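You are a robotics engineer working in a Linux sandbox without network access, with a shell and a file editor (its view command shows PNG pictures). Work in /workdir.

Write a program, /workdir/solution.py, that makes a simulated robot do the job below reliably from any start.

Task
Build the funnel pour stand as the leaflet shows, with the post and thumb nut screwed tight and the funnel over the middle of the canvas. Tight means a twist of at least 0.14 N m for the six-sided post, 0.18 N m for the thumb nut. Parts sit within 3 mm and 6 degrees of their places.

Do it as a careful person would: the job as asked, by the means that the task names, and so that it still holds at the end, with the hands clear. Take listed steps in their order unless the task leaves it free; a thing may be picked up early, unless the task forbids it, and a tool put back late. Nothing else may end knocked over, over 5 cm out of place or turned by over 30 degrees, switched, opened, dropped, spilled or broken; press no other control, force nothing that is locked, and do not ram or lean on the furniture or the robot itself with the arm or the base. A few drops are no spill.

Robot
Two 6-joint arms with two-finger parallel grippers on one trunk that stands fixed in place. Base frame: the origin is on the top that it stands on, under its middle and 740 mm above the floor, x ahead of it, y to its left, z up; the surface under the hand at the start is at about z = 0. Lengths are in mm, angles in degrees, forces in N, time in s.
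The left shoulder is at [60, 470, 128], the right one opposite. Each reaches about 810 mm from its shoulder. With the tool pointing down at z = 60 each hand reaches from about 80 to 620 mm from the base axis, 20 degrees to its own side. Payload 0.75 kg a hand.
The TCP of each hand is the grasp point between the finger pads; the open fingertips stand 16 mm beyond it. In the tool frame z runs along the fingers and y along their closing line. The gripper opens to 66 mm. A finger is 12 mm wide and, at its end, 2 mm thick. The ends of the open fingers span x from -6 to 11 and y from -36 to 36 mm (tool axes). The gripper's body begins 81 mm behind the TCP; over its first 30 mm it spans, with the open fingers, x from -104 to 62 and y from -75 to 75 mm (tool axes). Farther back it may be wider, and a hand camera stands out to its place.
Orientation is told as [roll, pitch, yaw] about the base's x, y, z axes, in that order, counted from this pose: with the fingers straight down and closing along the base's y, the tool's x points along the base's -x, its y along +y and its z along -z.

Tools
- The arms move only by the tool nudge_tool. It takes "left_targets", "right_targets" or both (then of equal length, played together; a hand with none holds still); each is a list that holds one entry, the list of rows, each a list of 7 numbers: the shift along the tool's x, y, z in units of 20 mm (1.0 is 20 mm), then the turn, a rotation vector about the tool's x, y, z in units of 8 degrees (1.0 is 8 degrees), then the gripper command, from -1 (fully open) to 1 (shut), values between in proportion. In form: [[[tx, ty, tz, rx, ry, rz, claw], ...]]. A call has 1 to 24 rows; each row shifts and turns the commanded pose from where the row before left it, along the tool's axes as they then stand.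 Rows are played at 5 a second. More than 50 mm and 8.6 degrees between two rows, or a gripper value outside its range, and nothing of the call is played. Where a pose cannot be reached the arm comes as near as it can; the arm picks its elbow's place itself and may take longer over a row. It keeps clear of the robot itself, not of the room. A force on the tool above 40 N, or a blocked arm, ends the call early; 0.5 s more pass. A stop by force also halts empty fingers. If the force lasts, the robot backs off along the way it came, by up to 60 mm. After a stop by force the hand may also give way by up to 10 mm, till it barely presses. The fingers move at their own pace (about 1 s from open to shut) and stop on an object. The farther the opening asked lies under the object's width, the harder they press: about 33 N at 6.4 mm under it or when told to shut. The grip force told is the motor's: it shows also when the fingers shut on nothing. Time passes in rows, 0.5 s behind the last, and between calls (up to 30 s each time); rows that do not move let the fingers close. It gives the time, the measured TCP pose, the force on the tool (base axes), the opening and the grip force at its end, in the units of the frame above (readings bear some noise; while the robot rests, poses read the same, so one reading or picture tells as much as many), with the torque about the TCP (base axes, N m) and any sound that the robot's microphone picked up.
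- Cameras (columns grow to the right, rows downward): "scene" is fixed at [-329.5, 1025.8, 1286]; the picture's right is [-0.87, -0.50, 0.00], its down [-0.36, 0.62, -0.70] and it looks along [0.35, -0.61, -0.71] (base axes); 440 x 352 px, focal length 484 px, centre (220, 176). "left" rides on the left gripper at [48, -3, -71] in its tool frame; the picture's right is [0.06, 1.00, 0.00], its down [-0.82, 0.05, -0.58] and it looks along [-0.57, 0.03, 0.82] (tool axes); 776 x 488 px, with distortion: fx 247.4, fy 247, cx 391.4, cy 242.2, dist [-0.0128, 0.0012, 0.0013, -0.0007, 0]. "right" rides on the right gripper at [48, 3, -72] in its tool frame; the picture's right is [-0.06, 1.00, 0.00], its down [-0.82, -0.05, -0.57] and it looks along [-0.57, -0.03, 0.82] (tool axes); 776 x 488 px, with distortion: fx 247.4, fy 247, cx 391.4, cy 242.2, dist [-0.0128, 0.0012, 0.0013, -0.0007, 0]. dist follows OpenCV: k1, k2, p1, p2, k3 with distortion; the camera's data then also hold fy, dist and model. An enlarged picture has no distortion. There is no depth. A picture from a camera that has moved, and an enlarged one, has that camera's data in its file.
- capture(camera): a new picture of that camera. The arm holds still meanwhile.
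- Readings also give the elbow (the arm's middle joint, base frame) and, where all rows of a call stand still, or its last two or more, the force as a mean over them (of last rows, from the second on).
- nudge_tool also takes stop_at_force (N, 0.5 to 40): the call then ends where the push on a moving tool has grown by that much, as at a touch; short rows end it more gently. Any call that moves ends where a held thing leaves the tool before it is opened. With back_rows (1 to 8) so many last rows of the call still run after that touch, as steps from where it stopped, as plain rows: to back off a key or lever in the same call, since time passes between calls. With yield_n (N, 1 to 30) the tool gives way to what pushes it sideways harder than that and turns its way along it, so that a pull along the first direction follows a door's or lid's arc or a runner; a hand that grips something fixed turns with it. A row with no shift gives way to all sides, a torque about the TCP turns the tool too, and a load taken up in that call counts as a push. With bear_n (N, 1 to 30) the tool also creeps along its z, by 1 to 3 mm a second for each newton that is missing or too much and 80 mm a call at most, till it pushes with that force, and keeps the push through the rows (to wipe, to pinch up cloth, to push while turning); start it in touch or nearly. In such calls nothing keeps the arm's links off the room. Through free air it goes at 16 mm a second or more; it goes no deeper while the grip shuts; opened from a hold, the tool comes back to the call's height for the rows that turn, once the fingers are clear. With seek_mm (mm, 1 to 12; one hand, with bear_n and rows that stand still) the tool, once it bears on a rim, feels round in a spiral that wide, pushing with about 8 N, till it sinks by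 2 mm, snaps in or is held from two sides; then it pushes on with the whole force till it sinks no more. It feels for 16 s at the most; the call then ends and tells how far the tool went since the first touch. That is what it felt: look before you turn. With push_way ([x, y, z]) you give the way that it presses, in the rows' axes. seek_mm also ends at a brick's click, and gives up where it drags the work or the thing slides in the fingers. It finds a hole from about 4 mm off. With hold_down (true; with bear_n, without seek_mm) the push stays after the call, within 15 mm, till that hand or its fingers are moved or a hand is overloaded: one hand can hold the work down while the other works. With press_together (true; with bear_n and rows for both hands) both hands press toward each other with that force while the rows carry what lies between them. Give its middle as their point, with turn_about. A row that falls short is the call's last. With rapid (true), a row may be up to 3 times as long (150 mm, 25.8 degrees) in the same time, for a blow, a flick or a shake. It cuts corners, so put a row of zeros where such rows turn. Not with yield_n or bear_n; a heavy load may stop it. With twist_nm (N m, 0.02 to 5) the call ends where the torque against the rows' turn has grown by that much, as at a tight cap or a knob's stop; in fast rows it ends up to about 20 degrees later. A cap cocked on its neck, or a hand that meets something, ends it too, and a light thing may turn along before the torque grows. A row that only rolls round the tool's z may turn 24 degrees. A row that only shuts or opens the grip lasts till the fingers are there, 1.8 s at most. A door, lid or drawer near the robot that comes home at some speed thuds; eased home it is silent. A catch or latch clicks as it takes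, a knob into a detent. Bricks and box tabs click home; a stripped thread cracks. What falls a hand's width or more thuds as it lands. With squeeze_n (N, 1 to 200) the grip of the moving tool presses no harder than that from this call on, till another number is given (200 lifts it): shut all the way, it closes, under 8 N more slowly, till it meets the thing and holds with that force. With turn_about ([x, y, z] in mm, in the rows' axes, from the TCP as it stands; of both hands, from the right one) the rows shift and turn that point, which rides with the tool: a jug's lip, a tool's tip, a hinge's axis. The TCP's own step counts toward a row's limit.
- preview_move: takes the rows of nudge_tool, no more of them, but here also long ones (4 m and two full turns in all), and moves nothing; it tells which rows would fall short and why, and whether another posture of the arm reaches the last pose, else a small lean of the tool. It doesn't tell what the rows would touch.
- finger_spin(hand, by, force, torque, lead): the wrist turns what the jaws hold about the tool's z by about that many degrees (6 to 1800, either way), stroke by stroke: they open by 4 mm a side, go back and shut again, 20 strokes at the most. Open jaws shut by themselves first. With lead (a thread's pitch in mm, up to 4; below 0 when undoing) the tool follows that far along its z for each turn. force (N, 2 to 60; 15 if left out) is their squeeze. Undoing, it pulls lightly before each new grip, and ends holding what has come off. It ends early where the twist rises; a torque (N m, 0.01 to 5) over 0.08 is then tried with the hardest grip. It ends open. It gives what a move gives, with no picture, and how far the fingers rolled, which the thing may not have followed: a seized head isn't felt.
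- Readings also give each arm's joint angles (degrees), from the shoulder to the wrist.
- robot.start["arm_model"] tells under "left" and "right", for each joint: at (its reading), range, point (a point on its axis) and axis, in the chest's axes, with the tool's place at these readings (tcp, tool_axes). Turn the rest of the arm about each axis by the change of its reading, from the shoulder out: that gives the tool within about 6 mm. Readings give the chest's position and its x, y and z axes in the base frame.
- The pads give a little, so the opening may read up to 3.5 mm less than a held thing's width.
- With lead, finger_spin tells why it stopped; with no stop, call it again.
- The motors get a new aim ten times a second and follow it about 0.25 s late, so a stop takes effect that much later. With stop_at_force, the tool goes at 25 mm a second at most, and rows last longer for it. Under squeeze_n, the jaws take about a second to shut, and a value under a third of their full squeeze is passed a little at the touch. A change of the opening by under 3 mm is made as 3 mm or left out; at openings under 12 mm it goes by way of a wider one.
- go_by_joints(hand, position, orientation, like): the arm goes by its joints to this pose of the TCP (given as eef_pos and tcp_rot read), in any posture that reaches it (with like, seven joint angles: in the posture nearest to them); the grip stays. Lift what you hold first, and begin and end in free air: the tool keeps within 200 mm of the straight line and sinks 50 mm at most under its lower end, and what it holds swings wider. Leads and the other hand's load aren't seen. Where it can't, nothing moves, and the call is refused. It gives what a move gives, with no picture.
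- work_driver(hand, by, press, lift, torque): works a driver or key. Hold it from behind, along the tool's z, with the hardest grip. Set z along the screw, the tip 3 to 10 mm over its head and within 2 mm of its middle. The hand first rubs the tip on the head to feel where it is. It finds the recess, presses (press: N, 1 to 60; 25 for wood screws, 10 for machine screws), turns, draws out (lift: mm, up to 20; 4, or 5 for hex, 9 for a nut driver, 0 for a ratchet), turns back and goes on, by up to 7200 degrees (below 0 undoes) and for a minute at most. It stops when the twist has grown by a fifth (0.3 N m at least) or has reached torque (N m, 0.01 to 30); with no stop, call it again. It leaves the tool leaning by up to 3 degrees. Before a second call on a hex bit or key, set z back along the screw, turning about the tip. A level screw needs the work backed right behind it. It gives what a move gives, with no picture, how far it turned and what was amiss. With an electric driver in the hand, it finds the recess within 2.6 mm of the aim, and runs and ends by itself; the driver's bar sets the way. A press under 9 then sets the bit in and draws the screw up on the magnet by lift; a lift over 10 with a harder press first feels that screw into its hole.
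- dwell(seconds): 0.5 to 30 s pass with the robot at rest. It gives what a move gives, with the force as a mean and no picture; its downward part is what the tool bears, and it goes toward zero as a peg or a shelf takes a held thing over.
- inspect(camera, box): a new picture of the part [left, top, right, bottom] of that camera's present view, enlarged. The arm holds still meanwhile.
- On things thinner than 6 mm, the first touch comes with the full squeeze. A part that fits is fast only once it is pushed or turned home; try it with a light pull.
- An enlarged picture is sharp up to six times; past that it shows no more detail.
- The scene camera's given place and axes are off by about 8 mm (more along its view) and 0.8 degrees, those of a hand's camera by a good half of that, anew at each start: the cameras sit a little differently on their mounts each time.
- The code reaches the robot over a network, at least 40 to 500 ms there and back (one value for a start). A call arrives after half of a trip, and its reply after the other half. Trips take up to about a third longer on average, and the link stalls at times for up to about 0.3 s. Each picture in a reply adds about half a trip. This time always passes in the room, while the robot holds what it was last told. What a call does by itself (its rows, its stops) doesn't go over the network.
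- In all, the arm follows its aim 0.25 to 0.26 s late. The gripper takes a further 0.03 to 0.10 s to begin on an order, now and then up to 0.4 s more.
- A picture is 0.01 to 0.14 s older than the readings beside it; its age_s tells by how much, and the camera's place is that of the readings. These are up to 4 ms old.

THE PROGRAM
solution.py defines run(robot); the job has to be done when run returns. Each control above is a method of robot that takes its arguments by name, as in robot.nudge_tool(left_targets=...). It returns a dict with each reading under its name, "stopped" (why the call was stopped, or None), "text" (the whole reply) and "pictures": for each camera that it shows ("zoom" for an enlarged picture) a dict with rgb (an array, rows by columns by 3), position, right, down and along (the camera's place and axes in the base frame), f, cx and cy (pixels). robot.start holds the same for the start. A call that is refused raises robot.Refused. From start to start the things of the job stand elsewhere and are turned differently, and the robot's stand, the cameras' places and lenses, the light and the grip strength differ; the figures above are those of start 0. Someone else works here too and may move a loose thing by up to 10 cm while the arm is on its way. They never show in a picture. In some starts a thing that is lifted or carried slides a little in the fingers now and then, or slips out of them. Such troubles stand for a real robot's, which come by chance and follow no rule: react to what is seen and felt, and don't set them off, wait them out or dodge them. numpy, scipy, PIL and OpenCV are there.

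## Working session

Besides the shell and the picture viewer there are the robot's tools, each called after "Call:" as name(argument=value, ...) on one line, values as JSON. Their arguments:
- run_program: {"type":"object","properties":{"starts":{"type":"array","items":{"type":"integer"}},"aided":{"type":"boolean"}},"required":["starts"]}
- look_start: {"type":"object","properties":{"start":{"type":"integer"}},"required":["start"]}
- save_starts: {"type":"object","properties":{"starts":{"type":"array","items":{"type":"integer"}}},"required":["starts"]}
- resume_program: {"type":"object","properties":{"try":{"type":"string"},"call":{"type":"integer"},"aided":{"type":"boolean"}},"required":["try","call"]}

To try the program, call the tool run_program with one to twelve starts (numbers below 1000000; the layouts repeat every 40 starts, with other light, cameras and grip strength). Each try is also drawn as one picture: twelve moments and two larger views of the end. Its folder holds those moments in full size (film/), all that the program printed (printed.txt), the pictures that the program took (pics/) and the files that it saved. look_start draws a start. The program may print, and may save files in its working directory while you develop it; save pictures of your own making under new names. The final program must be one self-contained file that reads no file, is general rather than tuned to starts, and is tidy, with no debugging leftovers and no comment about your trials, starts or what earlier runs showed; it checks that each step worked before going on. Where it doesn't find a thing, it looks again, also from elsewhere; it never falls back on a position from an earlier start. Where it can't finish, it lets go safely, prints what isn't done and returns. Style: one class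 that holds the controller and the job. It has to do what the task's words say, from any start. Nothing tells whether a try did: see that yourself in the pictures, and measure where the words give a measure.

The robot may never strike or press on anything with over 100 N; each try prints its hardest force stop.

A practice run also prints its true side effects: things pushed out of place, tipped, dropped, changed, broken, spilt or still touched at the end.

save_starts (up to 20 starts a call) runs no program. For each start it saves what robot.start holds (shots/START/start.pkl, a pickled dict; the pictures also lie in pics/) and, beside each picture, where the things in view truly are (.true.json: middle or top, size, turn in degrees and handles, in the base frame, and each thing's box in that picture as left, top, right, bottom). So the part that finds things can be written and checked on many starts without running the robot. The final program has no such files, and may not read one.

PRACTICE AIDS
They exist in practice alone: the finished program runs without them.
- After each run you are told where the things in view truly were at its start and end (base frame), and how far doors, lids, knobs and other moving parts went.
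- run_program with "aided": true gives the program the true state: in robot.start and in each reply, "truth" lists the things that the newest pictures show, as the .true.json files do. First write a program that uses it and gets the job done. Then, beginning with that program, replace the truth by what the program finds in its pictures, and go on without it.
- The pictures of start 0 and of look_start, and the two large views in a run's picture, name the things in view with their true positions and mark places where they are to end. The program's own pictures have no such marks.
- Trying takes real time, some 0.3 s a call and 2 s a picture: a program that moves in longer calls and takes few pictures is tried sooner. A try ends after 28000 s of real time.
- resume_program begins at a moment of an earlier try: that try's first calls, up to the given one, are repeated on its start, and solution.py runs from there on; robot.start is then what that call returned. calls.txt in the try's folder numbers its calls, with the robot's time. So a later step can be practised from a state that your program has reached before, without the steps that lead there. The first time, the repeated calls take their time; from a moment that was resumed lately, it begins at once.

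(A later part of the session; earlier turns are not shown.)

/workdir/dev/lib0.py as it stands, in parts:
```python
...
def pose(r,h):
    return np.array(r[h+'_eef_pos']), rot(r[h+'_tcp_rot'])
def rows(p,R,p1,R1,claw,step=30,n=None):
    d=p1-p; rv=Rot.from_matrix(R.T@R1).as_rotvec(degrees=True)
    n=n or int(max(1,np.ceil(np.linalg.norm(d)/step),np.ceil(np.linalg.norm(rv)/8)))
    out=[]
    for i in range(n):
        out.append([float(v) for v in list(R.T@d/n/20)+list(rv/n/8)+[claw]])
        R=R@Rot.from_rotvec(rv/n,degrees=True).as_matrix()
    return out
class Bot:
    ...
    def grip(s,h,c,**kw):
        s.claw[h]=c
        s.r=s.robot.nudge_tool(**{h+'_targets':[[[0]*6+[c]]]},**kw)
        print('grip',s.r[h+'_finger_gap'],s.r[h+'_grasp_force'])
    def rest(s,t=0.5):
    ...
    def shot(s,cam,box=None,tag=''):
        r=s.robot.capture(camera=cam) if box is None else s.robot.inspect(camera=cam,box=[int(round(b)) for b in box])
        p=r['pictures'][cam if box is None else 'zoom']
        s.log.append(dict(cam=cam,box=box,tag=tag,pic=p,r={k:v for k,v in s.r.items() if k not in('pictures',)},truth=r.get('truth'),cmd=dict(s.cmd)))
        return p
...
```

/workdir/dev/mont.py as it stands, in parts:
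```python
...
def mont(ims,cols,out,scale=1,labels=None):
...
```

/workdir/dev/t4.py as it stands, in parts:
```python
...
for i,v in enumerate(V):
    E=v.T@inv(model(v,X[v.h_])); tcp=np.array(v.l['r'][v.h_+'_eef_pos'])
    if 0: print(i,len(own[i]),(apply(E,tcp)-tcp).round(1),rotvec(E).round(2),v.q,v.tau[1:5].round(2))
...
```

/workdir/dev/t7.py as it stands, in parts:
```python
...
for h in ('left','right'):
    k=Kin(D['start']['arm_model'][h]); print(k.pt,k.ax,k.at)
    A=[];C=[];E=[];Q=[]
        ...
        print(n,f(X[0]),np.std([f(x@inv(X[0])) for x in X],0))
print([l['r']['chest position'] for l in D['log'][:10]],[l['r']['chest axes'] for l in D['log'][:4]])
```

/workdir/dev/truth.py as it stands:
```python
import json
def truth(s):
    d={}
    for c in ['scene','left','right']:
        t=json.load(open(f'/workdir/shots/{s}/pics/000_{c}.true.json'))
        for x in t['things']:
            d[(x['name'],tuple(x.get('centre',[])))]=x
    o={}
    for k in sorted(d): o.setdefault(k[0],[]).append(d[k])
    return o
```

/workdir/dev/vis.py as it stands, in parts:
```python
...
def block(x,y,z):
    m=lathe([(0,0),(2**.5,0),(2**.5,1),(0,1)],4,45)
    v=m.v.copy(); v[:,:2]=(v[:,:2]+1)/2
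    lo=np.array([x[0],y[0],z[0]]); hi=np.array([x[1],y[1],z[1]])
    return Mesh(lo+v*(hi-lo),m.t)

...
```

View /workdir/pics/a.png

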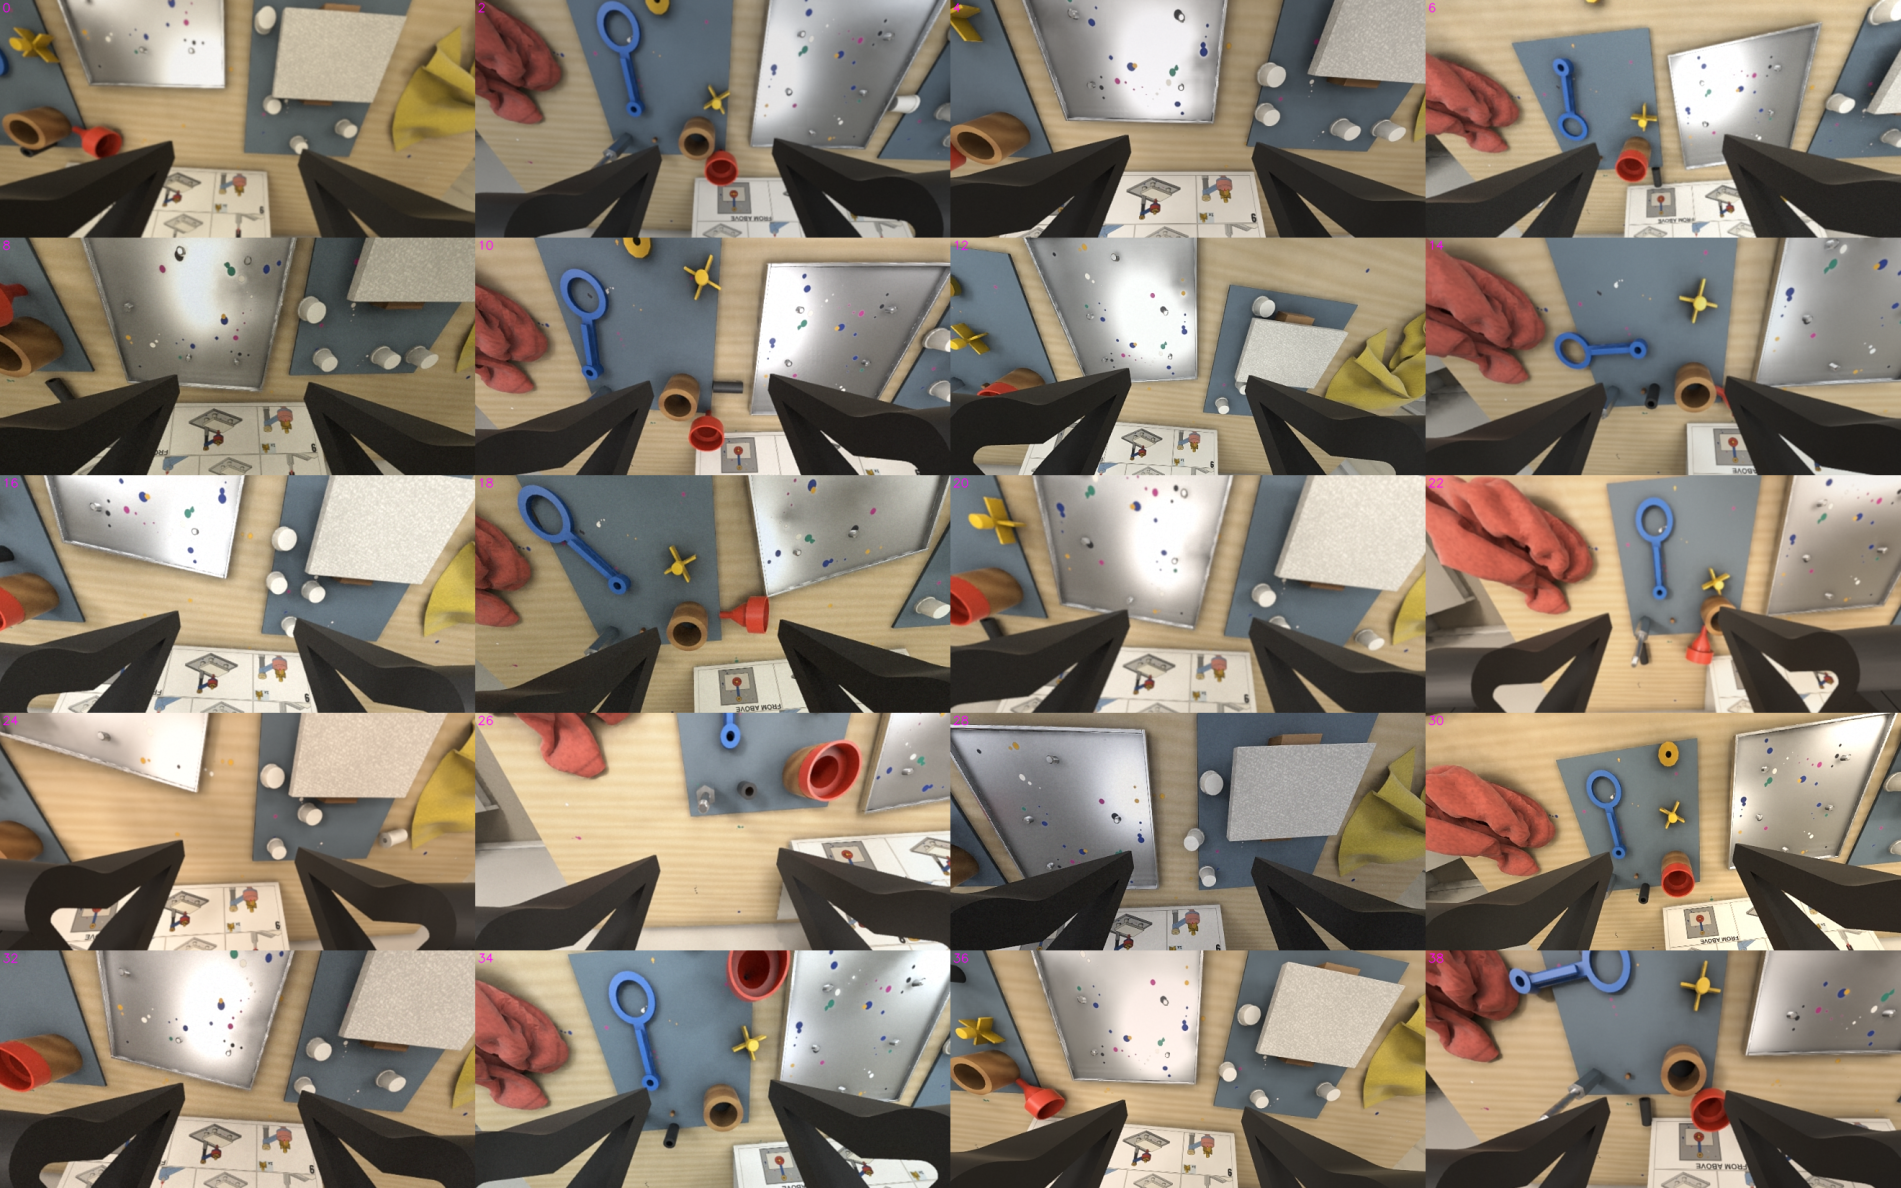

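```bash
cd /workdir/dev; cat > t8.py <<'E'
from truth import *
import numpy as np
for s in range(40):
    t=truth(s); g=lambda n:t.get(n,[None])[0]
    def f(x,yaw=False):
        if x is None: return '-'
        c=x['centre']; return '%d,%d,%d'%tuple(c)+('/%d'%x['yaw'] if yaw else '')+('T%d'%x['tilt'] if x['tilt'] else '')
    print(s,'P',f(g('drip pan'),1),'FB',f(g('funnel board'),1),'RB',f(g('riser board'),1),'|arm',f(g('ring arm'),1),'sl',f(g('spacer sleeve')),'nut',f(g('thumb nut')),'fun',f(g('pouring funnel')),'div',f(g('funnel divider')),'|R',' '.join(f(x) for x in t.get('canvas riser',[]) if x['tilt'] or x['centre'][2]!=21))
E
python3 t8.py
```

```text
0 P 212,6,11/-179 FB 315,-255,31/-90 RB 314,267,21/-90 |arm 284,-293,16/175 sl 428,-219,31 nut 193,-189,14 fun 411,-123,23T72 div 273,-154,28 |R 
1 P 355,10,11/-90 FB 365,-255,31/-90 RB 365,275,21/-90 |arm 335,-300,16/-90 sl 458,-123,17T69 nut 242,-204,14 fun 484,-233,43 div 379,-182,28 |R 259,136,12T94 320,158,19T24
2 P 305,10,11/-90 FB 315,-255,31/-90 RB 315,275,21/-90 |arm 285,-300,16/-90 sl 435,-288,31 nut 211,-240,14 fun 431,-154,43 div 330,-164,28 |R 331,141,12T94
3 P 335,10,11/-94 FB 315,-255,31/-90 RB 342,275,21/-92 |arm 305,-343,16/-83 sl 352,-173,31 nut 154,-287,8 fun 446,-153,23T72 div 348,-258,28 |R 
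4 P 276,8,11/89 FB 322,-257,31/-94 RB 312,292,21/-93 |arm 288,-300,16/-94 sl 349,-360,31 nut 138,-211,8 fun 408,-261,43 div 265,-180,28 |R 
5 P 334,-39,11/100 FB 365,-305,31/-90 RB 376,231,21/-97 |arm 336,-347,16/-65 sl 441,-316,31 nut 224,-231,8 fun 440,-245,49 div 306,-216,28 |R 
6 P 374,-48,11/-84 FB 365,-305,31/-90 RB 365,225,21/-90 |arm 338,-353,16/76 sl 515,-211,9T90 nut 193,-267,8 fun 440,-245,49 div 370,-219,28 |R 455,344,19T19
7 P 336,-84,11/-95 FB 315,-355,31/-90 RB 315,175,21/-90 |arm 313,-421,16/-153 sl 322,-299,31 nut 142,-313,8 fun 451,-319,22T73 div - |R 378,293,19T21
8 P 350,-27,11/177 FB 315,-305,31/-90 RB 308,224,21/-87 |arm 340,-384,16/-2 sl 479,-260,9T90 nut 151,-273,8 fun 332,-229,43 div 246,-220,28 |R 
9 P 355,10,11/-90 FB 365,-255,31/-90 RB 358,274,21/-86 |arm 340,-313,16/-102 sl 530,-352,9T90 nut 234,-193,11T40 fun 428,-133,29T61 div 355,-195,28 |R 407,159,19T20
10 P 382,69,11/-92 FB 351,-213,31/-97 RB 365,325,21/-90 |arm 331,-284,16/-107 sl 431,-85,9T90 nut 241,-183,14 fun 485,-121,43 div 279,-113,28 |R 
11 P 306,15,11/-97 FB 365,-255,31/-90 RB 373,281,21/-84 |arm 346,-323,16/-149 sl 521,-332,9T90 nut 198,-229,8 fun 497,-228,37 div 372,-165,28 |R 
12 P 308,-37,11/99 FB 365,-305,31/-90 RB 365,225,21/-90 |arm 331,-395,16/-113 sl 517,-340,9T90 nut 284,-290,14 fun 440,-245,49 div 360,-297,28 |R 
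13 P 319,18,11/95 FB 315,-255,31/-90 RB 315,275,21/-90 |arm 285,-300,16/-90 sl 375,-154,31 nut 206,-242,14 fun 155,-178,20T67 div 284,-205,28 |R 
14 P 349,12,11/-90 FB 365,-255,31/-90 RB 369,275,21/-93 |arm 380,-334,16/-1 sl 454,-261,31 nut 187,-192,8 fun 470,-130,23T73 div 329,-189,28 |R 379,155,19T20
15 P 301,17,11/-93 FB 315,-255,31/-90 RB 315,275,21/-90 |arm 285,-300,16/-90 sl 468,-313,9T90 nut 202,-240,14 fun 390,-195,49 div 203,-137,26T19 |R 404,406,15
16 P 224,5,11/82 FB 315,-255,31/-90 RB 315,275,21/-90 |arm 285,-300,16/-90 sl 337,-212,31 nut 149,-275,8 fun 390,-195,49 div 272,-206,28 |R 
17 P 231,-54,11/-84 FB 315,-305,31/-90 RB 319,221,21/-86 |arm 295,-336,16/-96 sl 417,-346,31 nut 224,-256,14 fun 454,-234,22T74 div 285,-257,28 |R 
18 P 230,9,11/13 FB 315,-255,31/-90 RB 315,275,21/-90 |arm 275,-322,16/-54 sl 466,-283,25 nut 184,-217,11T41 fun 386,-110,20T67 div 305,-195,28 |R 
19 P 374,46,11/-178 FB 365,-205,31/-90 RB 373,330,21/-90 |arm 335,-250,16/-90 sl 416,-304,31 nut 200,-219,8 fun 440,-145,49 div 289,-159,28 |R 
20 P 309,14,11/-96 FB 315,-255,31/-90 RB 315,275,21/-90 |arm 287,-295,16/81 sl 475,-250,9T90 nut 137,-191,8 fun 390,-195,49 div 302,-147,28 |R 413,411,15
21 P 332,-48,11/-84 FB 315,-305,31/-90 RB 324,216,21/-90 |arm 277,-362,16/-174 sl 437,-339,31 nut 173,-272,8 fun 390,-245,49 div 299,-215,28 |R 
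22 P 293,-42,11/-88 FB 315,-305,31/-90 RB 324,225,21/-85 |arm 285,-350,16/-90 sl 484,-400,9T90 nut 146,-278,8 fun 456,-271,22T73 div 334,-252,28 |R 350,109,19T21
23 P 349,61,11/-90 FB 365,-205,31/-90 RB 365,325,21/-90 |arm 335,-250,16/-90 sl 385,-72,17T70 nut 192,-244,8 fun 492,-109,22T74 div 335,-150,28 |R 
24 P 241,55,11/-106 FB 365,-205,31/-90 RB 365,325,21/-90 |arm 335,-250,16/-90 sl 515,-107,14T79 nut 275,-130,14 fun 498,-203,37 div 355,-145,28 |R 446,461,12T94
25 P 360,2,11/-91 FB 368,-260,31/-90 RB 371,291,21/-96 |arm 337,-305,16/-90 sl 458,-285,31 nut 195,-186,8 fun 443,-200,49 div 359,-159,28 |R 352,157,12T94
26 P 319,-51,11/8 FB 312,-315,31/-88 RB 316,210,21/-87 |arm 283,-362,16/-88 sl 402,-337,31 nut 195,-253,14 fun 384,-253,49 div 299,-256,28 |R 
27 P 380,-34,11/-92 FB 365,-305,31/-90 RB 365,225,21/-90 |arm 335,-350,16/-90 sl 488,-334,31 nut 186,-326,8 fun 440,-245,49 div 260,-186,26T12 |R 436,106,19T19 461,363,15
28 P 385,-95,11/91 FB 365,-355,31/-90 RB 370,191,21/-85 |arm 335,-400,16/-90 sl 460,-353,31 nut 257,-339,14 fun 380,-281,43 div 273,-256,28 |R 399,74,19T20
29 P 335,-1,11/-8 FB 315,-255,31/-90 RB 313,282,21/-86 |arm 285,-300,16/-90 sl 464,-166,14T80 nut 229,-223,14 fun 390,-195,49 div 299,-175,28 |R 
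30 P 352,70,11/-89 FB 365,-205,31/-90 RB 365,325,21/-90 |arm 335,-250,16/-90 sl 488,-217,31 nut 256,-140,14 fun 440,-145,49 div 341,-143,28 |R 
31 P 319,6,11/-83 FB 315,-255,31/-90 RB 313,279,21/-90 |arm 285,-300,16/-90 sl 349,-355,31 nut 136,-242,8 fun 437,-256,22T73 div 249,-222,28 |R 
32 P 296,-38,11/171 FB 315,-305,31/-90 RB 315,225,21/-90 |arm 285,-350,16/-90 sl 210,-203,31 nut 153,-313,8 fun 390,-245,49 div 247,-261,28 |R 
33 P 367,-38,11/-91 FB 365,-305,31/-90 RB 365,225,21/-90 |arm 325,-359,16/-113 sl 467,-303,31 nut 250,-259,14 fun 388,-217,43 div 297,-199,28 |R 
34 P 355,10,11/-90 FB 365,-255,31/-90 RB 365,275,21/-90 |arm 335,-300,16/-90 sl 487,-284,31 nut 230,-215,8T3 fun 278,-157,43 div 352,-152,28 |R 282,157,19T22
35 P 360,29,11/-90 FB 315,-265,31/-91 RB 315,275,21/-90 |arm 283,-310,16/-91 sl 247,-239,31 nut 198,-199,14 fun 391,-207,49 div 297,-143,25T14 |R 
36 P 289,12,11/92 FB 315,-278,31/-89 RB 322,283,21/-93 |arm 285,-324,16/-89 sl 261,-217,31 nut 213,-212,14 fun 432,-164,22T73 div 331,-209,28 |R 
37 P 347,-55,11/-87 FB 359,-314,31/-95 RB 363,232,21/-87 |arm 324,-355,16/-95 sl 517,-236,9T90 nut 257,-278,14 fun 477,-339,43 div 365,-277,28 |R 
38 P 267,4,11/90 FB 315,-255,31/-90 RB 333,279,21/-90 |arm 275,-330,16/-173 sl 472,-258,9T90 nut 145,-222,8 fun 437,-156,43 div 297,-176,28 |R 408,414,12T94
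39 P 305,10,11/-90 FB 315,-255,31/-90 RB 315,275,21/-90 |arm 285,-300,16/-90 sl 416,-262,31 nut 183,-232,11T29 fun 439,-111,20T66 div 288,-225,28 |R 
```

```bash
mkdir -p /workdir/src; cd /workdir/src; cat > a_geometry.py <<'E'
"""Builds the funnel pour stand with two arms, guided by the hand cameras.

Lengths are in mm, angles in degrees, forces in N. A pose is a 4 x 4 matrix.
"""
from types import SimpleNamespace as Record

import cv2
import numpy as np
from scipy.spatial import cKDTree
from scipy.spatial.transform import Rotation

X, Y, Z = np.eye(3)
RAD = np.pi / 180


# ---------------------------------------------------------------- rigid motions

def length(v):
    return np.linalg.norm(v, axis=-1)


def unit(v):
    v = np.asarray(v, float)
    return v / np.maximum(length(v), 1e-12)[..., None]


def dot(a, b):
    return np.einsum("...i,...i->...", a, b)


def angle(a, b):
    return np.arccos(np.clip(dot(unit(a), unit(b)), -1, 1)) / RAD


def wrap(degrees, period=360):
    return (degrees + period / 2) % period - period / 2


def heading(v):
    return np.arctan2(v[..., 1], v[..., 0]) / RAD


def frame(axes=np.eye(3), origin=(0, 0, 0)):
    axes, origin = np.asarray(axes, float), np.asarray(origin, float)
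    pose = np.zeros(np.broadcast_shapes(axes.shape[:-2], origin.shape[:-1]) + (4, 4))
    pose[..., :3, :3], pose[..., :3, 3], pose[..., 3, 3] = axes, origin, 1
    return pose


def shift(by):
    return frame(origin=by)


def turn(axis, degrees):
    """The rotation about an axis through the origin; one for each angle given."""
    cross = np.cross(np.eye(3), unit(axis))
    a = np.asarray(degrees, float)[..., None, None] * RAD
    return frame(np.eye(3) + np.sin(a) * cross + (1 - np.cos(a)) * cross @ cross)


def turn_about(point, axis, degrees):
    return shift(point) @ turn(axis, degrees) @ shift(-np.asarray(point))


def swing(a, b):
    """The least rotation that takes direction a to direction b."""
    return turn(np.cross(a, b), angle(a, b))


def motion(twist):
    """The pose given by a shift and a rotation vector."""
    return shift(twist[:3]) @ turn(twist[3:], length(twist[3:]))


def twist_of(pose):
    return np.r_[pose[:3, 3], Rotation.from_matrix(pose[:3, :3]).as_rotvec(degrees=True)]


def inverse(pose):
    axes = np.swapaxes(pose[..., :3, :3], -1, -2)
    return frame(axes, -(axes @ pose[..., :3, 3:])[..., 0])


def apply(pose, points):
    return np.asarray(points, float) @ pose[:3, :3].T + pose[:3, 3]


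def between(a, b, share):
    """The pose that lies the given share of the way from a to b."""
    return a @ motion(twist_of(inverse(a) @ b) * share)


def twists(pose):
    """Columns: what unit shifts along, and turns about, the pose's axes are in the base frame."""
    axes, origin = pose[:3, :3], pose[:3, 3]
    return np.block([[axes, np.cross(origin, axes.T).T * RAD], [np.zeros((3, 3)), axes * RAD]])


def steps(low, high, size):
    return np.arange(low, high + size / 2, size)


def grid(*axes):
    return np.stack(np.meshgrid(*axes, indexing="ij"), -1)


# ---------------------------------------------------------------- arms

DOWN = turn(Y, 180)
JOINTS = [0, 1, 3, 4, 5, 6]
PLAY = np.array([0.2, 0.6, 0.42, 0.25, 0.3, 0.25])


def read_pose(reply, hand):
    axes = Rotation.from_euler("xyz", reply[hand + "_tcp_rot"], degrees=True).as_matrix()
    return frame(axes, reply[hand + "_eef_pos"]) @ DOWN


def camera_pose(picture):
    axes = np.array([picture["right"], picture["down"], picture["along"]]).T
    return frame(Rotation.from_matrix(axes).as_matrix(), picture["position"])


def make_arm(start, hand):
    """An arm's measures, its errors (none known yet) and its state."""
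    model = start["arm_model"][hand]
    _, shoulder, elbow, _, wrist, _ = np.array(model["point"])[JOINTS]
    tcp, upper = np.array(model["tcp"]), elbow - shoulder
    sense = np.array([1, 1, 1, 1, 1, 1] if model["axis"][0][2] > 0 else [-1, 1, 1, -1, 1, -1])
    mount = inverse(read_pose(start, hand)) @ camera_pose(start["pictures"][hand])
    return Record(
        hand=hand, side=np.sign(shoulder[1]), sense=sense, shoulder=shoulder + start["chest position"],
        links=length(np.array([upper, wrist - elbow, tcp - wrist])),
        crank=np.arctan2(length(upper[:2]), upper[2]) / RAD - model["at"][1],
        limits=np.sort(np.array(model["range"])[JOINTS] * sense[:, None]),
        told_mount=mount, mount=mount, base=np.eye(4), offsets=np.zeros(6), tint=np.zeros(2),
        q=np.zeros(6), play=np.zeros(6), gap=66.0, claw=-1.0, held=None, grip=np.eye(4))


def link_poses(arm, q):
    """The frames of the six joints and of the tool, for the angles q."""
    q = np.moveaxis(np.asarray(q, float), -1, 0)
    waist = shift(arm.shoulder) @ turn(Z, q[0])
    upper = waist @ turn(Y, q[1] + arm.crank)
    fore = upper @ shift(arm.links[0] * Z) @ turn(Y, q[2] - arm.crank)
    roll = fore @ shift(arm.links[1] * Z) @ turn(Z, q[3])
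    wrist = roll @ turn(Y, q[4])
    flange = wrist @ turn(Z, q[5])
    return waist, upper, fore, roll, wrist, flange, flange @ shift(arm.links[2] * Z)


def told_tool(arm, q):
    return link_poses(arm, q)[-1]


def told_joints(arm, pose):
    """The joint angles at which the tool reads the given pose or poses."""
    upper, fore, hand = arm.links
    wrist = pose[..., :3, 3] - hand * pose[..., :3, 2] - arm.shoulder
    span = length(wrist)
    bend = np.arccos(np.clip((span ** 2 - upper ** 2 - fore ** 2) / (2 * upper * fore), -1, 1))
    lean = (np.arctan2(length(wrist[..., :2]), wrist[..., 2])
            - np.arctan2(fore * np.sin(bend), upper + fore * np.cos(bend)))
    rest = turn(Y, -(lean + bend) / RAD) @ turn(Z, -heading(wrist)) @ pose
    return np.stack([heading(wrist), lean / RAD - arm.crank, bend / RAD + arm.crank, heading(rest[..., :3, 2]),
                     angle(rest[..., :3, 2], Z), heading(rest[..., 2, :3] * [-1, 1, 1])], -1)


def true_tool(arm, q):
    return arm.base @ told_tool(arm, q + arm.offsets)


def joints_for(arm, pose):
    """The joint readings at which the tool truly stands at the given pose or poses."""
    return told_joints(arm, inverse(arm.base) @ pose) - arm.offsets


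def leeway(arm, q):
    """Degrees left before a joint's limit, the stretched elbow or the straight wrist."""
    bend = np.minimum(q[..., 2], q[..., 2] + arm.offsets[2]) - arm.crank
    ends = np.minimum(q - arm.limits[:, 0], arm.limits[:, 1] - q).min(-1)
    return np.minimum(ends, np.minimum(bend - 15, q[..., 4] - 10))


def tool_pose(point, yaw=0, lean=0, toward=0):
    """The tool turned by yaw from its home, then leant so that its tips point toward a heading."""
    return shift(point) @ turn(turn(Z, toward)[:3, 1], -lean) @ turn(Z, yaw) @ DOWN
E
cat > ../dev/t9.py <<'E'
import sys,pickle; sys.path.insert(0,'../src')
from a_geometry import *
np.set_printoptions(precision=2,suppress=True,linewidth=200)
for s in (0,5,39):
    st=pickle.load(open(f'../shots/{s}/start.pkl','rb'))
    for h in ('left','right'):
        a=make_arm(st,h); q=told_joints(a,read_pose(st,h))
        print(a.shoulder,a.links,a.crank,q*a.sense-np.array(st[h+'_joint angles'])[JOINTS],twist_of(inverse(told_tool(a,q))@read_pose(st,h)))
print(tool_pose([0,0,0],0,30,90))
D=pickle.load(open('../runs/007_start39/log.pkl','rb'))
for l in D['log'][::9]:
    h=l['cam']; a=make_arm(D['start'],h); print(told_joints(a,camera_pose(l['pic'])@inverse(a.told_mount))*a.sense-np.array(l['r'][h+'_joint angles'])[JOINTS])
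E
cd ../dev; python3 t9.py
```

```text
[ 60.2 470.1 128.1] [305.89 300.   199.72] 11.220679472837283 [-0.03 -0.01  0.1   0.05 -0.03  0.06] [ 0.  0. -0. -0.  0.  0.]
[  60.2 -469.9  128.1] [305.85 300.   199.72] 11.227000377959268 [ 0.07 -0.04  0.02 -0.06 -0.12  0.08] [-0.  0.  0. -0. -0. -0.]
[ 60.  470.  127.9] [305.92 300.01 199.73] 11.218557147182345 [ 0.01  0.02  0.01 -0.06  0.01  0.1 ] [-0.  0.  0.  0. -0.  0.]
[  60.  -470.   127.9] [305.88 300.02 199.73] 11.225285022465496 [ 0.03 -0.01 -0.07 -0.1  -0.    0.03] [-0. -0. -0. -0. -0. -0.]
[ 60.  470.1 128. ] [305.9  300.03 199.74] 11.221334330919802 [ 0.01 -0.    0.15 -0.03 -0.06  0.1 ] [-0. -0. -0.  0. -0.  0.]
[  60.  -469.9  128. ] [305.91 300.09 199.82] 11.215941355116108 [-0.06 -0.05 -0.06  0.04  0.    0.03] [ 0.  0.  0. -0.  0.  0.]
[[-1.   -0.    0.    0.  ]
 [ 0.    0.87  0.5   0.  ]
 [-0.    0.5  -0.87  0.  ]
 [ 0.    0.    0.    1.  ]]
[ 0.04 -0.14  0.1   0.04 -0.02 -0.01]
[ 0.01 -0.03  0.01  0.03 -0.04  0.04]
[ 0.19 -0.09  0.09 -0.06  0.02  0.23]
[-0.09 -0.93  1.83  0.01 -0.89 -0.  ]
[-0.21 -0.01  0.01  0.11  0.   -0.15]
[ 0.   -0.04  0.17 -0.07 -0.06  0.03]
[ 0.06  0.01  0.02 -0.04 -0.01  0.12]
[ 0.02 -0.05  0.19 -0.04 -0.08  0.13]
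[-0.1  -0.11  0.25 -0.   -0.14 -0.04]
```

```bash
cd /workdir/dev; cat > t9.py <<'E'
import sys,pickle; sys.path.insert(0,'../src')
from a_geometry import *
np.set_printoptions(precision=2,suppress=True,linewidth=200)
for run in ('007_start39','007_start2'):
  D=pickle.load(open(f'../runs/{run}/log.pkl','rb'))
  for h in ('left','right'):
    a=make_arm(D['start'],h); A=[];b=[];rot=[]
    for l in D['log']:
        if l['cam']!=h: continue
        T=read_pose(l['r'],h); C=camera_pose(l['pic'])
        A.append(np.c_[T[:3,:3],np.eye(3)]); b.append(C[:3,3]-T[:3,3]); rot.append(twist_of(inverse(T)@C@inverse(a.told_mount))[3:])
    A=np.vstack(A); b=np.concatenate(b); x=np.linalg.lstsq(A,b)[0]
    print(h,x,(A@x-b).reshape(-1,3).std(0),a.told_mount[:3,3],np.mean(rot,0),np.std(rot,0))
E
python3 t9.py; grep -n "rest\|shot" /workdir/runs/007_start39/*.py 2>/dev/null | head; head -8 /workdir/runs/007_start39/calls.txt
```

```text
left [ 47.47  -2.77 -71.46  -0.27   0.6   -0.2 ] [0.14 0.14 0.17] [ 47.73  -2.53 -71.35] [-0.02  0.05 -0.01] [0.04 0.03 0.03]
right [ 47.55   2.87 -71.68  -0.53  -0.99   1.15] [0.16 0.17 0.18] [ 47.98   1.86 -72.63] [-0.01  0.05  0.  ] [0.03 0.03 0.04]
left [ 45.95  -2.84 -69.21   0.05   0.73  -0.13] [0.16 0.16 0.16] [ 45.69  -1.99 -69.03] [ 0.01 -0.03 -0.03] [0.03 0.03 0.03]
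right [ 47.47   2.77 -71.66  -0.89  -0.53   1.22] [0.17 0.12 0.22] [ 48.32   1.99 -72.91] [-0.03  0.02 -0.03] [0.03 0.03 0.03]
10:            b.go(h,P+d,[0,0,0],verbose=False); b.go(h,P,[0,0,0],verbose=False,extra=3); b.shot(h,tag='rep')
12:            b.go(h,P,d,verbose=False); b.go(h,P,[0,0,0],verbose=False,extra=3); b.shot(h,tag='rep')
17:            b.go(h,P,rpy,extra=3); b.shot(h,tag='rnd')
1 2.9 s nudge_tool
2 4.6 s nudge_tool
3 6.2 s nudge_tool
4 6.4 s capture
5 7.5 s nudge_tool
6 9.0 s nudge_tool
7 9.3 s capture
8 10.3 s nudge_tool
```

```bash
cd /workdir/src; cat > b_shapes.py <<'E'


# ---------------------------------------------------------------- shapes

def solid(corners, faces):
    """A closed triangle mesh with its creases, ready for outlines and lines of sight."""
    corners, faces = np.asarray(corners, float), np.asarray(faces)
    a, b, c = corners[faces.T]
    normals = np.cross(b - a, c - a)
    real = length(normals) > 1e-9
    faces, normals = faces[real], unit(normals[real])
    sharing = {}
    for number, face in enumerate(faces):
        for k in range(3):
            sharing.setdefault(tuple(sorted((face[k], face[k - 1]))), []).append(number)
    ends, sides = (np.array(x) for x in zip(*sharing.items()))
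    fold = angle(*normals[sides.T])
    middle = (corners.min(0) + corners.max(0)) / 2
    return Record(corners=corners, faces=faces, normals=normals, a=a[real], ab=(b - a)[real], ac=(c - a)[real],
                  ends=corners[ends[fold > 0.3]], sides=sides[fold > 0.3], sharp=fold[fold > 0.3] > 35,
                  middle=middle, radius=length(corners - middle).max())


def lathe(profile, sides=36, phase=0):
    """The solid swept about z by a profile of (radius, height), listed from the bottom outward and up."""
    around = turn(Z, phase + np.arange(sides) * 360 / sides)[:, :3, 0]
    corners, rings = [], []
    for radius, height in profile:
        rings.append(len(corners) + np.arange(sides) * (radius > 0))
        corners += list(radius * around + height * Z) if radius else [height * Z]
    faces = []
    for low, high in zip(rings, rings[1:] + rings[:1] * (profile[0][0] > 0)):
        faces += list(zip(low, np.roll(low, -1), np.roll(high, -1))) + list(zip(low, np.roll(high, -1), high))
    return solid(corners, faces)


def rod(radius, low, high, sides=36, phase=0):
    return lathe([(0, low), (radius, low), (radius, high), (0, high)], sides, phase)


def tube(inner, outer, low, high):
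    return lathe([(inner, low), (outer, low), (outer, high), (inner, high)])


def hull(points):
    points = np.asarray(points, float)
    skin = ConvexHull(points)
    a, b, c = points[skin.simplices.T]
    outward = dot(np.cross(b - a, c - a), skin.equations[:, :3]) > 0
    return solid(points, np.where(outward[:, None], skin.simplices, skin.simplices[:, ::-1]))


def block(x, y, z):
    return hull(grid(x, y, z).reshape(-1, 3))


def moved(shape, pose):
    return solid(apply(pose, shape.corners), shape.faces)


def joined(*shapes):
    firsts = np.cumsum([0] + [len(s.corners) for s in shapes])
    return solid(np.vstack([s.corners for s in shapes]), np.vstack([s.faces + n for s, n in zip(shapes, firsts)]))


def hides(shape, eye, points):
    """Which points lie behind the shape, seen from the eye; all in the shape's frame."""
    rays, hidden = points - eye, np.zeros(len(points), bool)
    near = length(np.cross(unit(rays), shape.middle - eye)) < shape.radius
    if near.any():
        front = dot(shape.normals, eye - shape.a) > 0
        origin, ab, ac, rays = eye - shape.a[front], shape.ab[front], shape.ac[front], rays[near]
        plane = np.cross(ac, ab)
        with np.errstate(all="ignore"):
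            scale = 1 / (rays @ plane.T)
            u, v = rays @ np.cross(ac, origin).T * scale, rays @ np.cross(origin, ab).T * scale
            share = -dot(origin, plane) * scale
            hidden[near] = ((np.minimum(u, v) > -1e-6) & (u + v < 1 + 1e-6) & (share > 0)
                            & ((1 - share) * length(rays)[:, None] > 0.3)).any(1)
    return hidden


def visible_edges(shape, eye, spacing):
    """Points on the edges in sight, the way across each edge, and whether it is on the silhouette."""
    front = (dot(shape.normals, eye - shape.a) > 0)[shape.sides]
    limb = front[:, 0] != front[:, 1]
    used = np.flatnonzero(limb | front[:, 0] & shape.sharp)
    first, last = shape.ends[used, 0], shape.ends[used, 1]
    run = np.r_[0, np.cumsum(length(last - first))]
    at = np.arange(spacing / 2, run[-1], spacing)
    edge = np.searchsorted(run, at) - 1
    along = unit(last - first)[edge]
    points = first[edge] + along * (at - run[edge])[:, None]
    across = unit(np.cross(along, points - eye))
    across *= np.where(dot(across, shape.normals[shape.sides[used[edge]]].sum(1)) < 0, -1, 1)[:, None]
    limb = limb[used[edge]]
    seen = ~hides(shape, eye, points + 0.05 * across * limb[:, None])
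    points, across, limb = points[seen], across[seen], limb[seen]
    return points, across, limb & ~hides(shape, eye, eye + 9 * (points + 0.7 * across - eye))


def skin_points(shape, spacing=4):
    """Points that cover the shape's surface about that far apart."""
    points = []
    for a, ab, ac in zip(shape.a, shape.ab, shape.ac):
        u, v = grid(*(np.linspace(0, 1, 2 + int(length(side) / spacing * 1.5)) for side in (ab, ac))).reshape(-1, 2).T
        points.append((a + u[:, None] * ab + v[:, None] * ac)[u + v < 1.001])
    points = np.vstack(points)
    return points[np.unique(np.round(points / spacing), axis=0, return_index=True)[1]]
E
sed -i 's/from scipy.spatial import cKDTree/from scipy.spatial import ConvexHull, cKDTree/' a_geometry.py
cat > ../dev/build.py <<'E'
import glob,sys
def source(): return ''.join(open(f).read() for f in sorted(glob.glob('/workdir/src/[a-z]_*.py')))
def load():
    import types; m=types.ModuleType('sol'); sys.modules['sol']=m
    for f in sorted(glob.glob('/workdir/src/[a-z]_*.py')):
        if 'job' in f: continue
        exec(compile(open(f).read(),f,'exec'),m.__dict__)
    return m
E
cd ../dev; cat > t10.py <<'E'
# finger geometry from the left camera at two openings and the side views
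import build; globals().update(build.load().__dict__); import pickle; from mont import mont
D=pickle.load(open('../runs/006_start1/log.pkl','rb')); L=D['log']
g=lambda i:(255*(i/255.)**0.5).astype(np.uint8)
a=cv2.resize(g(L[1]['pic']['rgb'])[70:340,250:510],None,fx=3.5,fy=3.5,interpolation=cv2.INTER_CUBIC); b=cv2.resize(g(L[8]['pic']['rgb'])[70:340,210:470],None,fx=3.5,fy=3.5,interpolation=cv2.INTER_CUBIC)
print(L[1]['pic']['f'],L[1]['pic']['cx'],L[1]['pic']['cy'],L[1]['pic']['position'])
mont([a,b],2,'../pics/a.png')
E
python3 t10.py
```

```text
537.0 372.7 207.4 [ 296.4 -255.2  309.9]
```

View /workdir/pics/a.png

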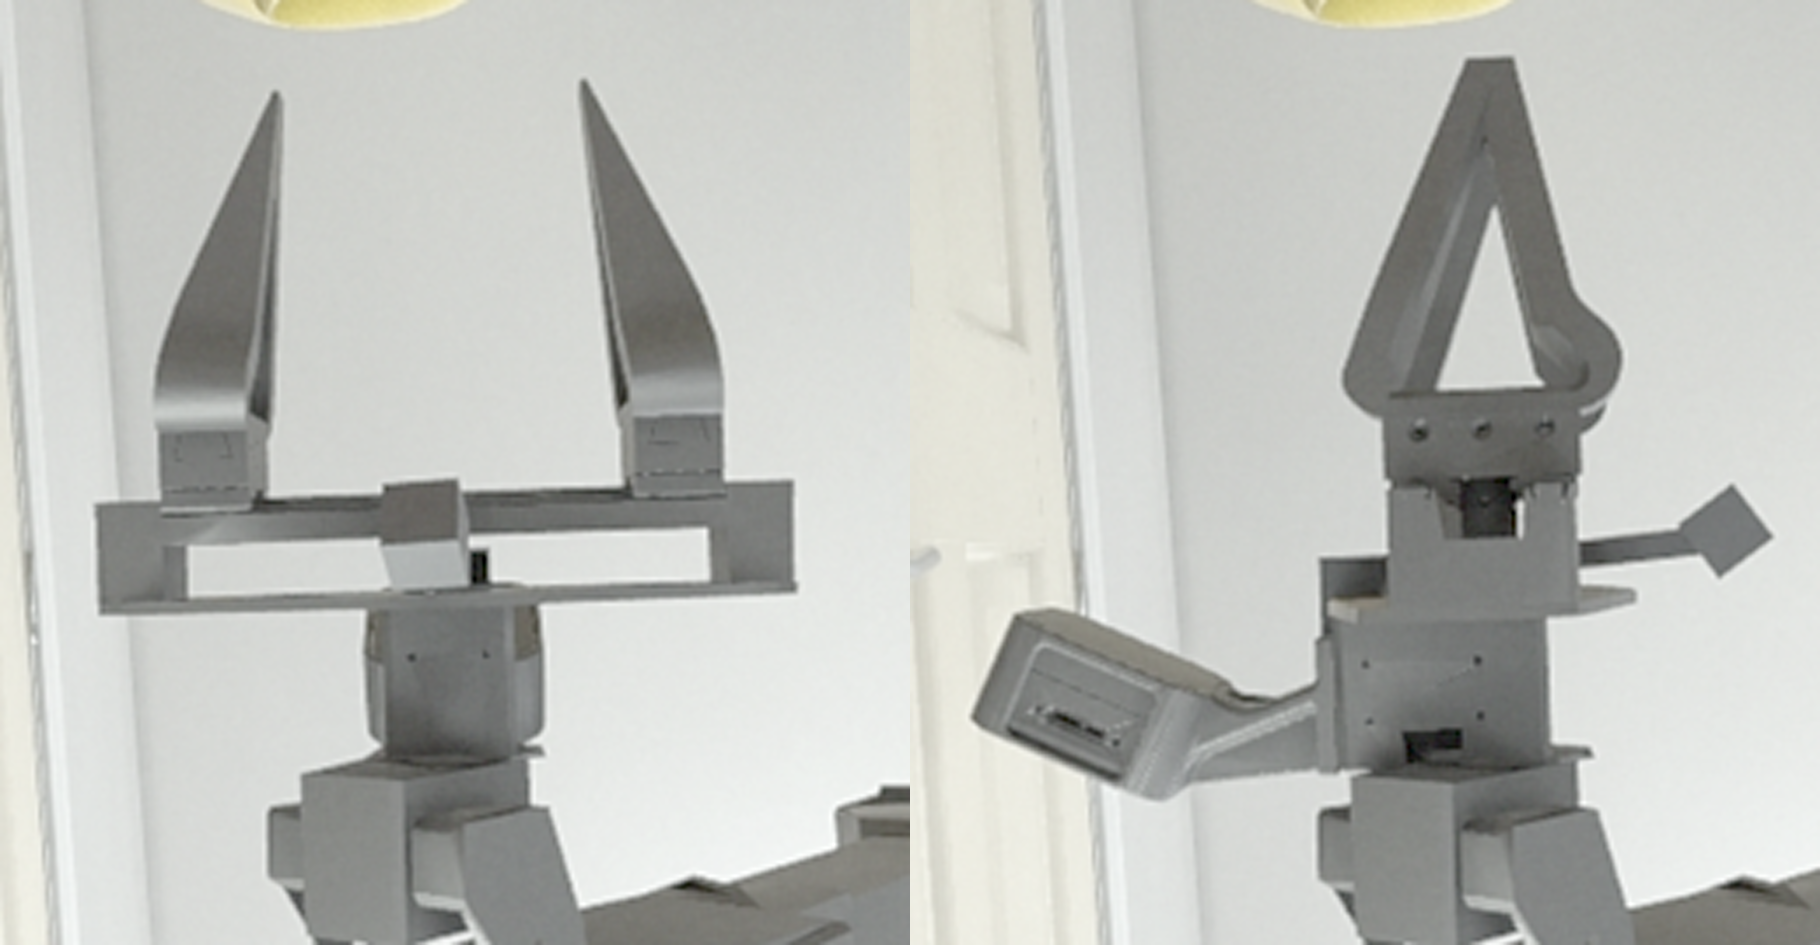

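```bash
cd /workdir/src; cat > d_vision.py <<'E'


# ---------------------------------------------------------------- pictures

def make_view(picture, arm, reading):
    """A hand camera's picture, with the joint angles and the opening it was taken at."""
    told = camera_pose(picture) @ inverse(arm.told_mount)
    told[:3, 3] = reading[arm.hand + "_eef_pos"]
    rgb = cv2.GaussianBlur(picture["rgb"].astype(np.float32), (0, 0), 0.7)
    view = Record(arm=arm, q=told_joints(arm, told), gap=reading[arm.hand + "_finger_gap"], rgb=rgb, maps={},
                  size=np.array(rgb.shape[1::-1]), focus=np.array([picture["f"], picture.get("fy", picture["f"])]),
                  centre=np.array([picture["cx"], picture["cy"]]), dist=picture.get("dist", np.zeros(5)))
    place_view(view)
    return view


def place_view(view):
    view.tool = true_tool(view.arm, view.q)
    view.pose = view.tool @ view.arm.mount
    view.eye = view.pose[:3, 3]


def lens(view, points):
    x, y = np.moveaxis(np.clip(points[..., :2] / np.maximum(points[..., 2:], 1e-3), -3, 3), -1, 0)
    k1, k2, p1, p2, k3 = view.dist
    r2 = x * x + y * y
    gain = 1 + r2 * (k1 + r2 * (k2 + r2 * k3))
    return np.stack([x * gain + 2 * p1 * x * y + p2 * (r2 + 2 * x * x),
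                     y * gain + 2 * p2 * x * y + p1 * (r2 + 2 * y * y)], -1) * view.focus + view.centre


def project(view, points):
    return lens(view, apply(inverse(view.pose), points))


def pixel_slopes(view, points):
    """How each point's pixel moves as the point moves: N x 2 x 3."""
    return np.stack([project(view, points + 0.01 * axis) - project(view, points) for axis in (X, Y, Z)], -1) / 0.01


def on_level(view, pixels, height):
    """Where the pixels' lines of sight meet a level plane."""
    rays = np.c_[(pixels - view.centre) / view.focus, np.ones(len(pixels))]
    for _ in range(4):
        rays[:, :2] += (pixels - lens(view, rays)) / view.focus
    rays = rays @ view.pose[:3, :3].T
    return view.eye + rays * ((height - view.eye[2]) / np.minimum(rays[:, 2], -1e-3))[:, None]


def sample(image, pixels):
    pixels = pixels.astype(np.float32)
    return cv2.remap(image, pixels[..., 0], pixels[..., 1], cv2.INTER_LINEAR, borderMode=cv2.BORDER_REPLICATE)


def finger_things(tool, gap):
    return [Record(shape=shape, pose=tool @ shift(side * gap / 2 * Y)) for side, shape in FINGERS]


def in_sight(view, points, blockers=()):
    """Which points are in the picture and hidden neither by the fingers nor by the blockers."""
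    pixels = project(view, points)
    seen = (pixels > 3).all(-1) & (pixels < view.size - 4).all(-1)
    for thing in [*finger_things(view.tool, view.gap), *blockers]:
        into = inverse(thing.pose)
        seen[seen] = ~hides(thing.shape, apply(into, view.eye), apply(into, points[seen]))
    return seen


def log_colour(view):
    """Red and blue against green, and brightness, all as logarithms."""
    if "log" not in view.maps:
        red, green, blue = np.moveaxis(np.log(view.rgb + 8), -1, 0)
        view.maps["log"] = red - green, blue - green, np.log(view.rgb.max(-1) + 8)
    red, blue, light = view.maps["log"]
    return red - np.float32(view.arm.tint[0]), blue - np.float32(view.arm.tint[1]), light


def ramp(value, low, high):
    return np.clip((value - low) / (high - low), 0, 1)


def colour_map(view, colour):
    """How well each pixel fits a colour, from 0 to 1."""
    if colour not in view.maps:
        view.maps[colour] = COLOURS[colour](*log_colour(view)).astype(np.float32)
    return view.maps[colour]


def outline(view, thing, blockers=(), spacing=3):
    """The thing's edges in a view: their pixels, their outward normals, and how these move with the thing."""
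    shape, eye = thing.shape, apply(inverse(thing.pose), view.eye)
    points, across, limb = visible_edges(shape, eye, spacing * length(eye - shape.middle) / view.focus[0])
    points, across = apply(thing.pose, points), across @ thing.pose[:3, :3].T
    seen = in_sight(view, points, [b for b in blockers if b is not thing])
    points, across, limb = points[seen], across[seen], limb[seen]
    slopes = pixel_slopes(view, points)
    normals = unit(dot(slopes, np.cross(across, points - view.eye)[:, None]))[:, ::-1] * [1, -1]
    normals *= np.sign(dot(normals, dot(slopes, across[:, None])))[:, None]
    pull = np.einsum("ni,nij->nj", normals, slopes)
    return Record(pixels=project(view, points), normals=normals, limb=limb, points=points,
                  wrench=np.c_[pull, np.cross(points, pull)])


def edge_offsets(view, line, reach, colour=None):
    """How far outward of each outline point the picture's edge lies, and how clear that edge is.

    With a colour, the edge is where that colour ends; without, it is the nearest strong change.
    """
    if not len(line.pixels):
        return np.zeros(0), np.zeros(0)
    pitch = max(0.5, reach / 10)
    offsets = steps(-reach - 2 * pitch, reach + 2 * pitch, pitch)
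    across = line.pixels[:, None] + offsets[:, None] * line.normals[:, None]
    along = line.normals[:, None, ::-1] * [1, -1]
    image = colour_map(view, colour) if colour else view.rgb
    profile = sum(sample(image, across + k * along) for k in (-1, 0, 1)) / 3
    drop = profile[:, :-2] - profile[:, 2:]
    if colour:
        strength = np.maximum(drop, 0) * line.limb[:, None] / 0.25
    else:
        strength = length(drop) / (8 + 0.05 * profile[:, 1:-1].mean(-1))
    before, here, after = strength[:, :-2], strength[:, 1:-1], strength[:, 2:]
    peaks = np.sqrt(here) * (here >= before) * (here > after) * np.exp(-0.6 * (offsets[2:-2] / reach) ** 2)
    best = np.arange(len(peaks)), peaks.argmax(1)
    bow = np.minimum(before[best] - 2 * here[best] + after[best], -1e-9)
    found = offsets[2:-2][best[1]] + np.clip(0.5 * (before[best] - after[best]) / bow, -1, 1) * pitch
    return found, np.clip(here[best], 0, 1) ** 2 * (peaks[best] > 0)


def robust_step(rows, values, weights, scale, drift, spread):
    """One least-squares step that discounts outliers, and its covariance.

    The unknowns have drifted so far from what was expected of them, within that spread.
    """
    step = np.zeros(rows.shape[1])
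    for slack in (4, 2, 1, 1):
        trust = weights / scale ** 2 / (1 + ((values - rows @ step) / (2 * slack * scale)) ** 2) ** 2
        covariance = np.linalg.inv(rows.T @ (rows * trust[:, None]) + np.diag(spread ** -2.0))
        step = covariance @ (rows.T @ (trust * values) - drift / spread ** 2)
    return step, covariance
E
cat > c_parts.py <<'E'


# ---------------------------------------------------------------- the things of the job

FINGER = hull([(x, y, z) for z, xs, ys in ((16.5, (-3, 8), (0, 2.5)), (-46, (-27, 24), (2, 25)), (-81, (-20, 20), (3, 25)))
               for x in xs for y in ys])
FINGERS = [(side, hull(FINGER.corners * [1, side, 1])) for side in (1, -1)]
BOARD = block((-125, 125), (-110, 110), (0, 6))
COLOURS = {
    "board": lambda red, blue, light: ramp(blue - red, -0.3, 0.2),
}
E
cd ../dev; cat > t11.py <<'E'
import build; globals().update(build.load().__dict__); import pickle; from mont import mont
from scipy.optimize import least_squares
np.set_printoptions(precision=2,suppress=True,linewidth=200)
def reference(run):
    D=pickle.load(open(f'../runs/{run}/log.pkl','rb')); B=pickle.load(open(run+'.ba','rb')); arms={}; V=[]
    for h in ('left','right'):
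        a=arms[h]=make_arm(D['start'],h)
        vs=[(make_view(l['pic'],a,l['r']),T,c) for l,T,c in zip(D['log'],B['T'],B['covs']) if l['cam']==h]
        V+=[v for v,T,c in vs]
        def res(x):
            a.offsets=x[:6]; a.base=shift(a.shoulder)@motion(x[6:12])@shift(-a.shoulder); a.mount=a.told_mount@motion(x[12:]); r=[]
            for v,T,c in vs:
                place_view(v); v.ref=T
                if c is not None: r.append(c@twist_of(inverse(v.pose)@T))
            return np.r_[np.concatenate(r),x/np.r_[[3]*6,[5]*3,[.5]*3,[5,5,10],[.5]*3]]
        o=least_squares(res,np.zeros(18),loss='soft_l1'); res(o.x); print(h,o.x,o.cost/len(vs))
    return arms,V,B
if __name__=='__main__':
    for run in ('007_start39','007_start2'):
        arms,V,B=reference(run)
        Lm=B['Lm']; m=(abs(Lm[:,0]-305)<100)&(abs(Lm[:,1]-10)<100); print('pan floor',np.median(Lm[m,2]),m.sum())
        pickle.dump({h:(a.offsets,a.base,a.mount,a.told_mount) for h,a in arms.items()},open(run+'.cal','wb'))
    ims=[]
    for v in (V[20],V[60]):
        im=(255*(v.rgb/255.)**0.5).astype(np.uint8)
        for f in finger_things(v.tool,v.gap):
            P,_,_=visible_edges(f.shape,apply(inverse(f.pose),v.eye),0.5)
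            for u in project(v,apply(f.pose,P)): cv2.circle(im,tuple(np.round(u).astype(int).tolist()),0,(0,255,0),-1)
        ims.append(im)
    mont(ims,1,'../pics/a.png',1.5)
E
python3 t11.py
```

```text
(no output)
```

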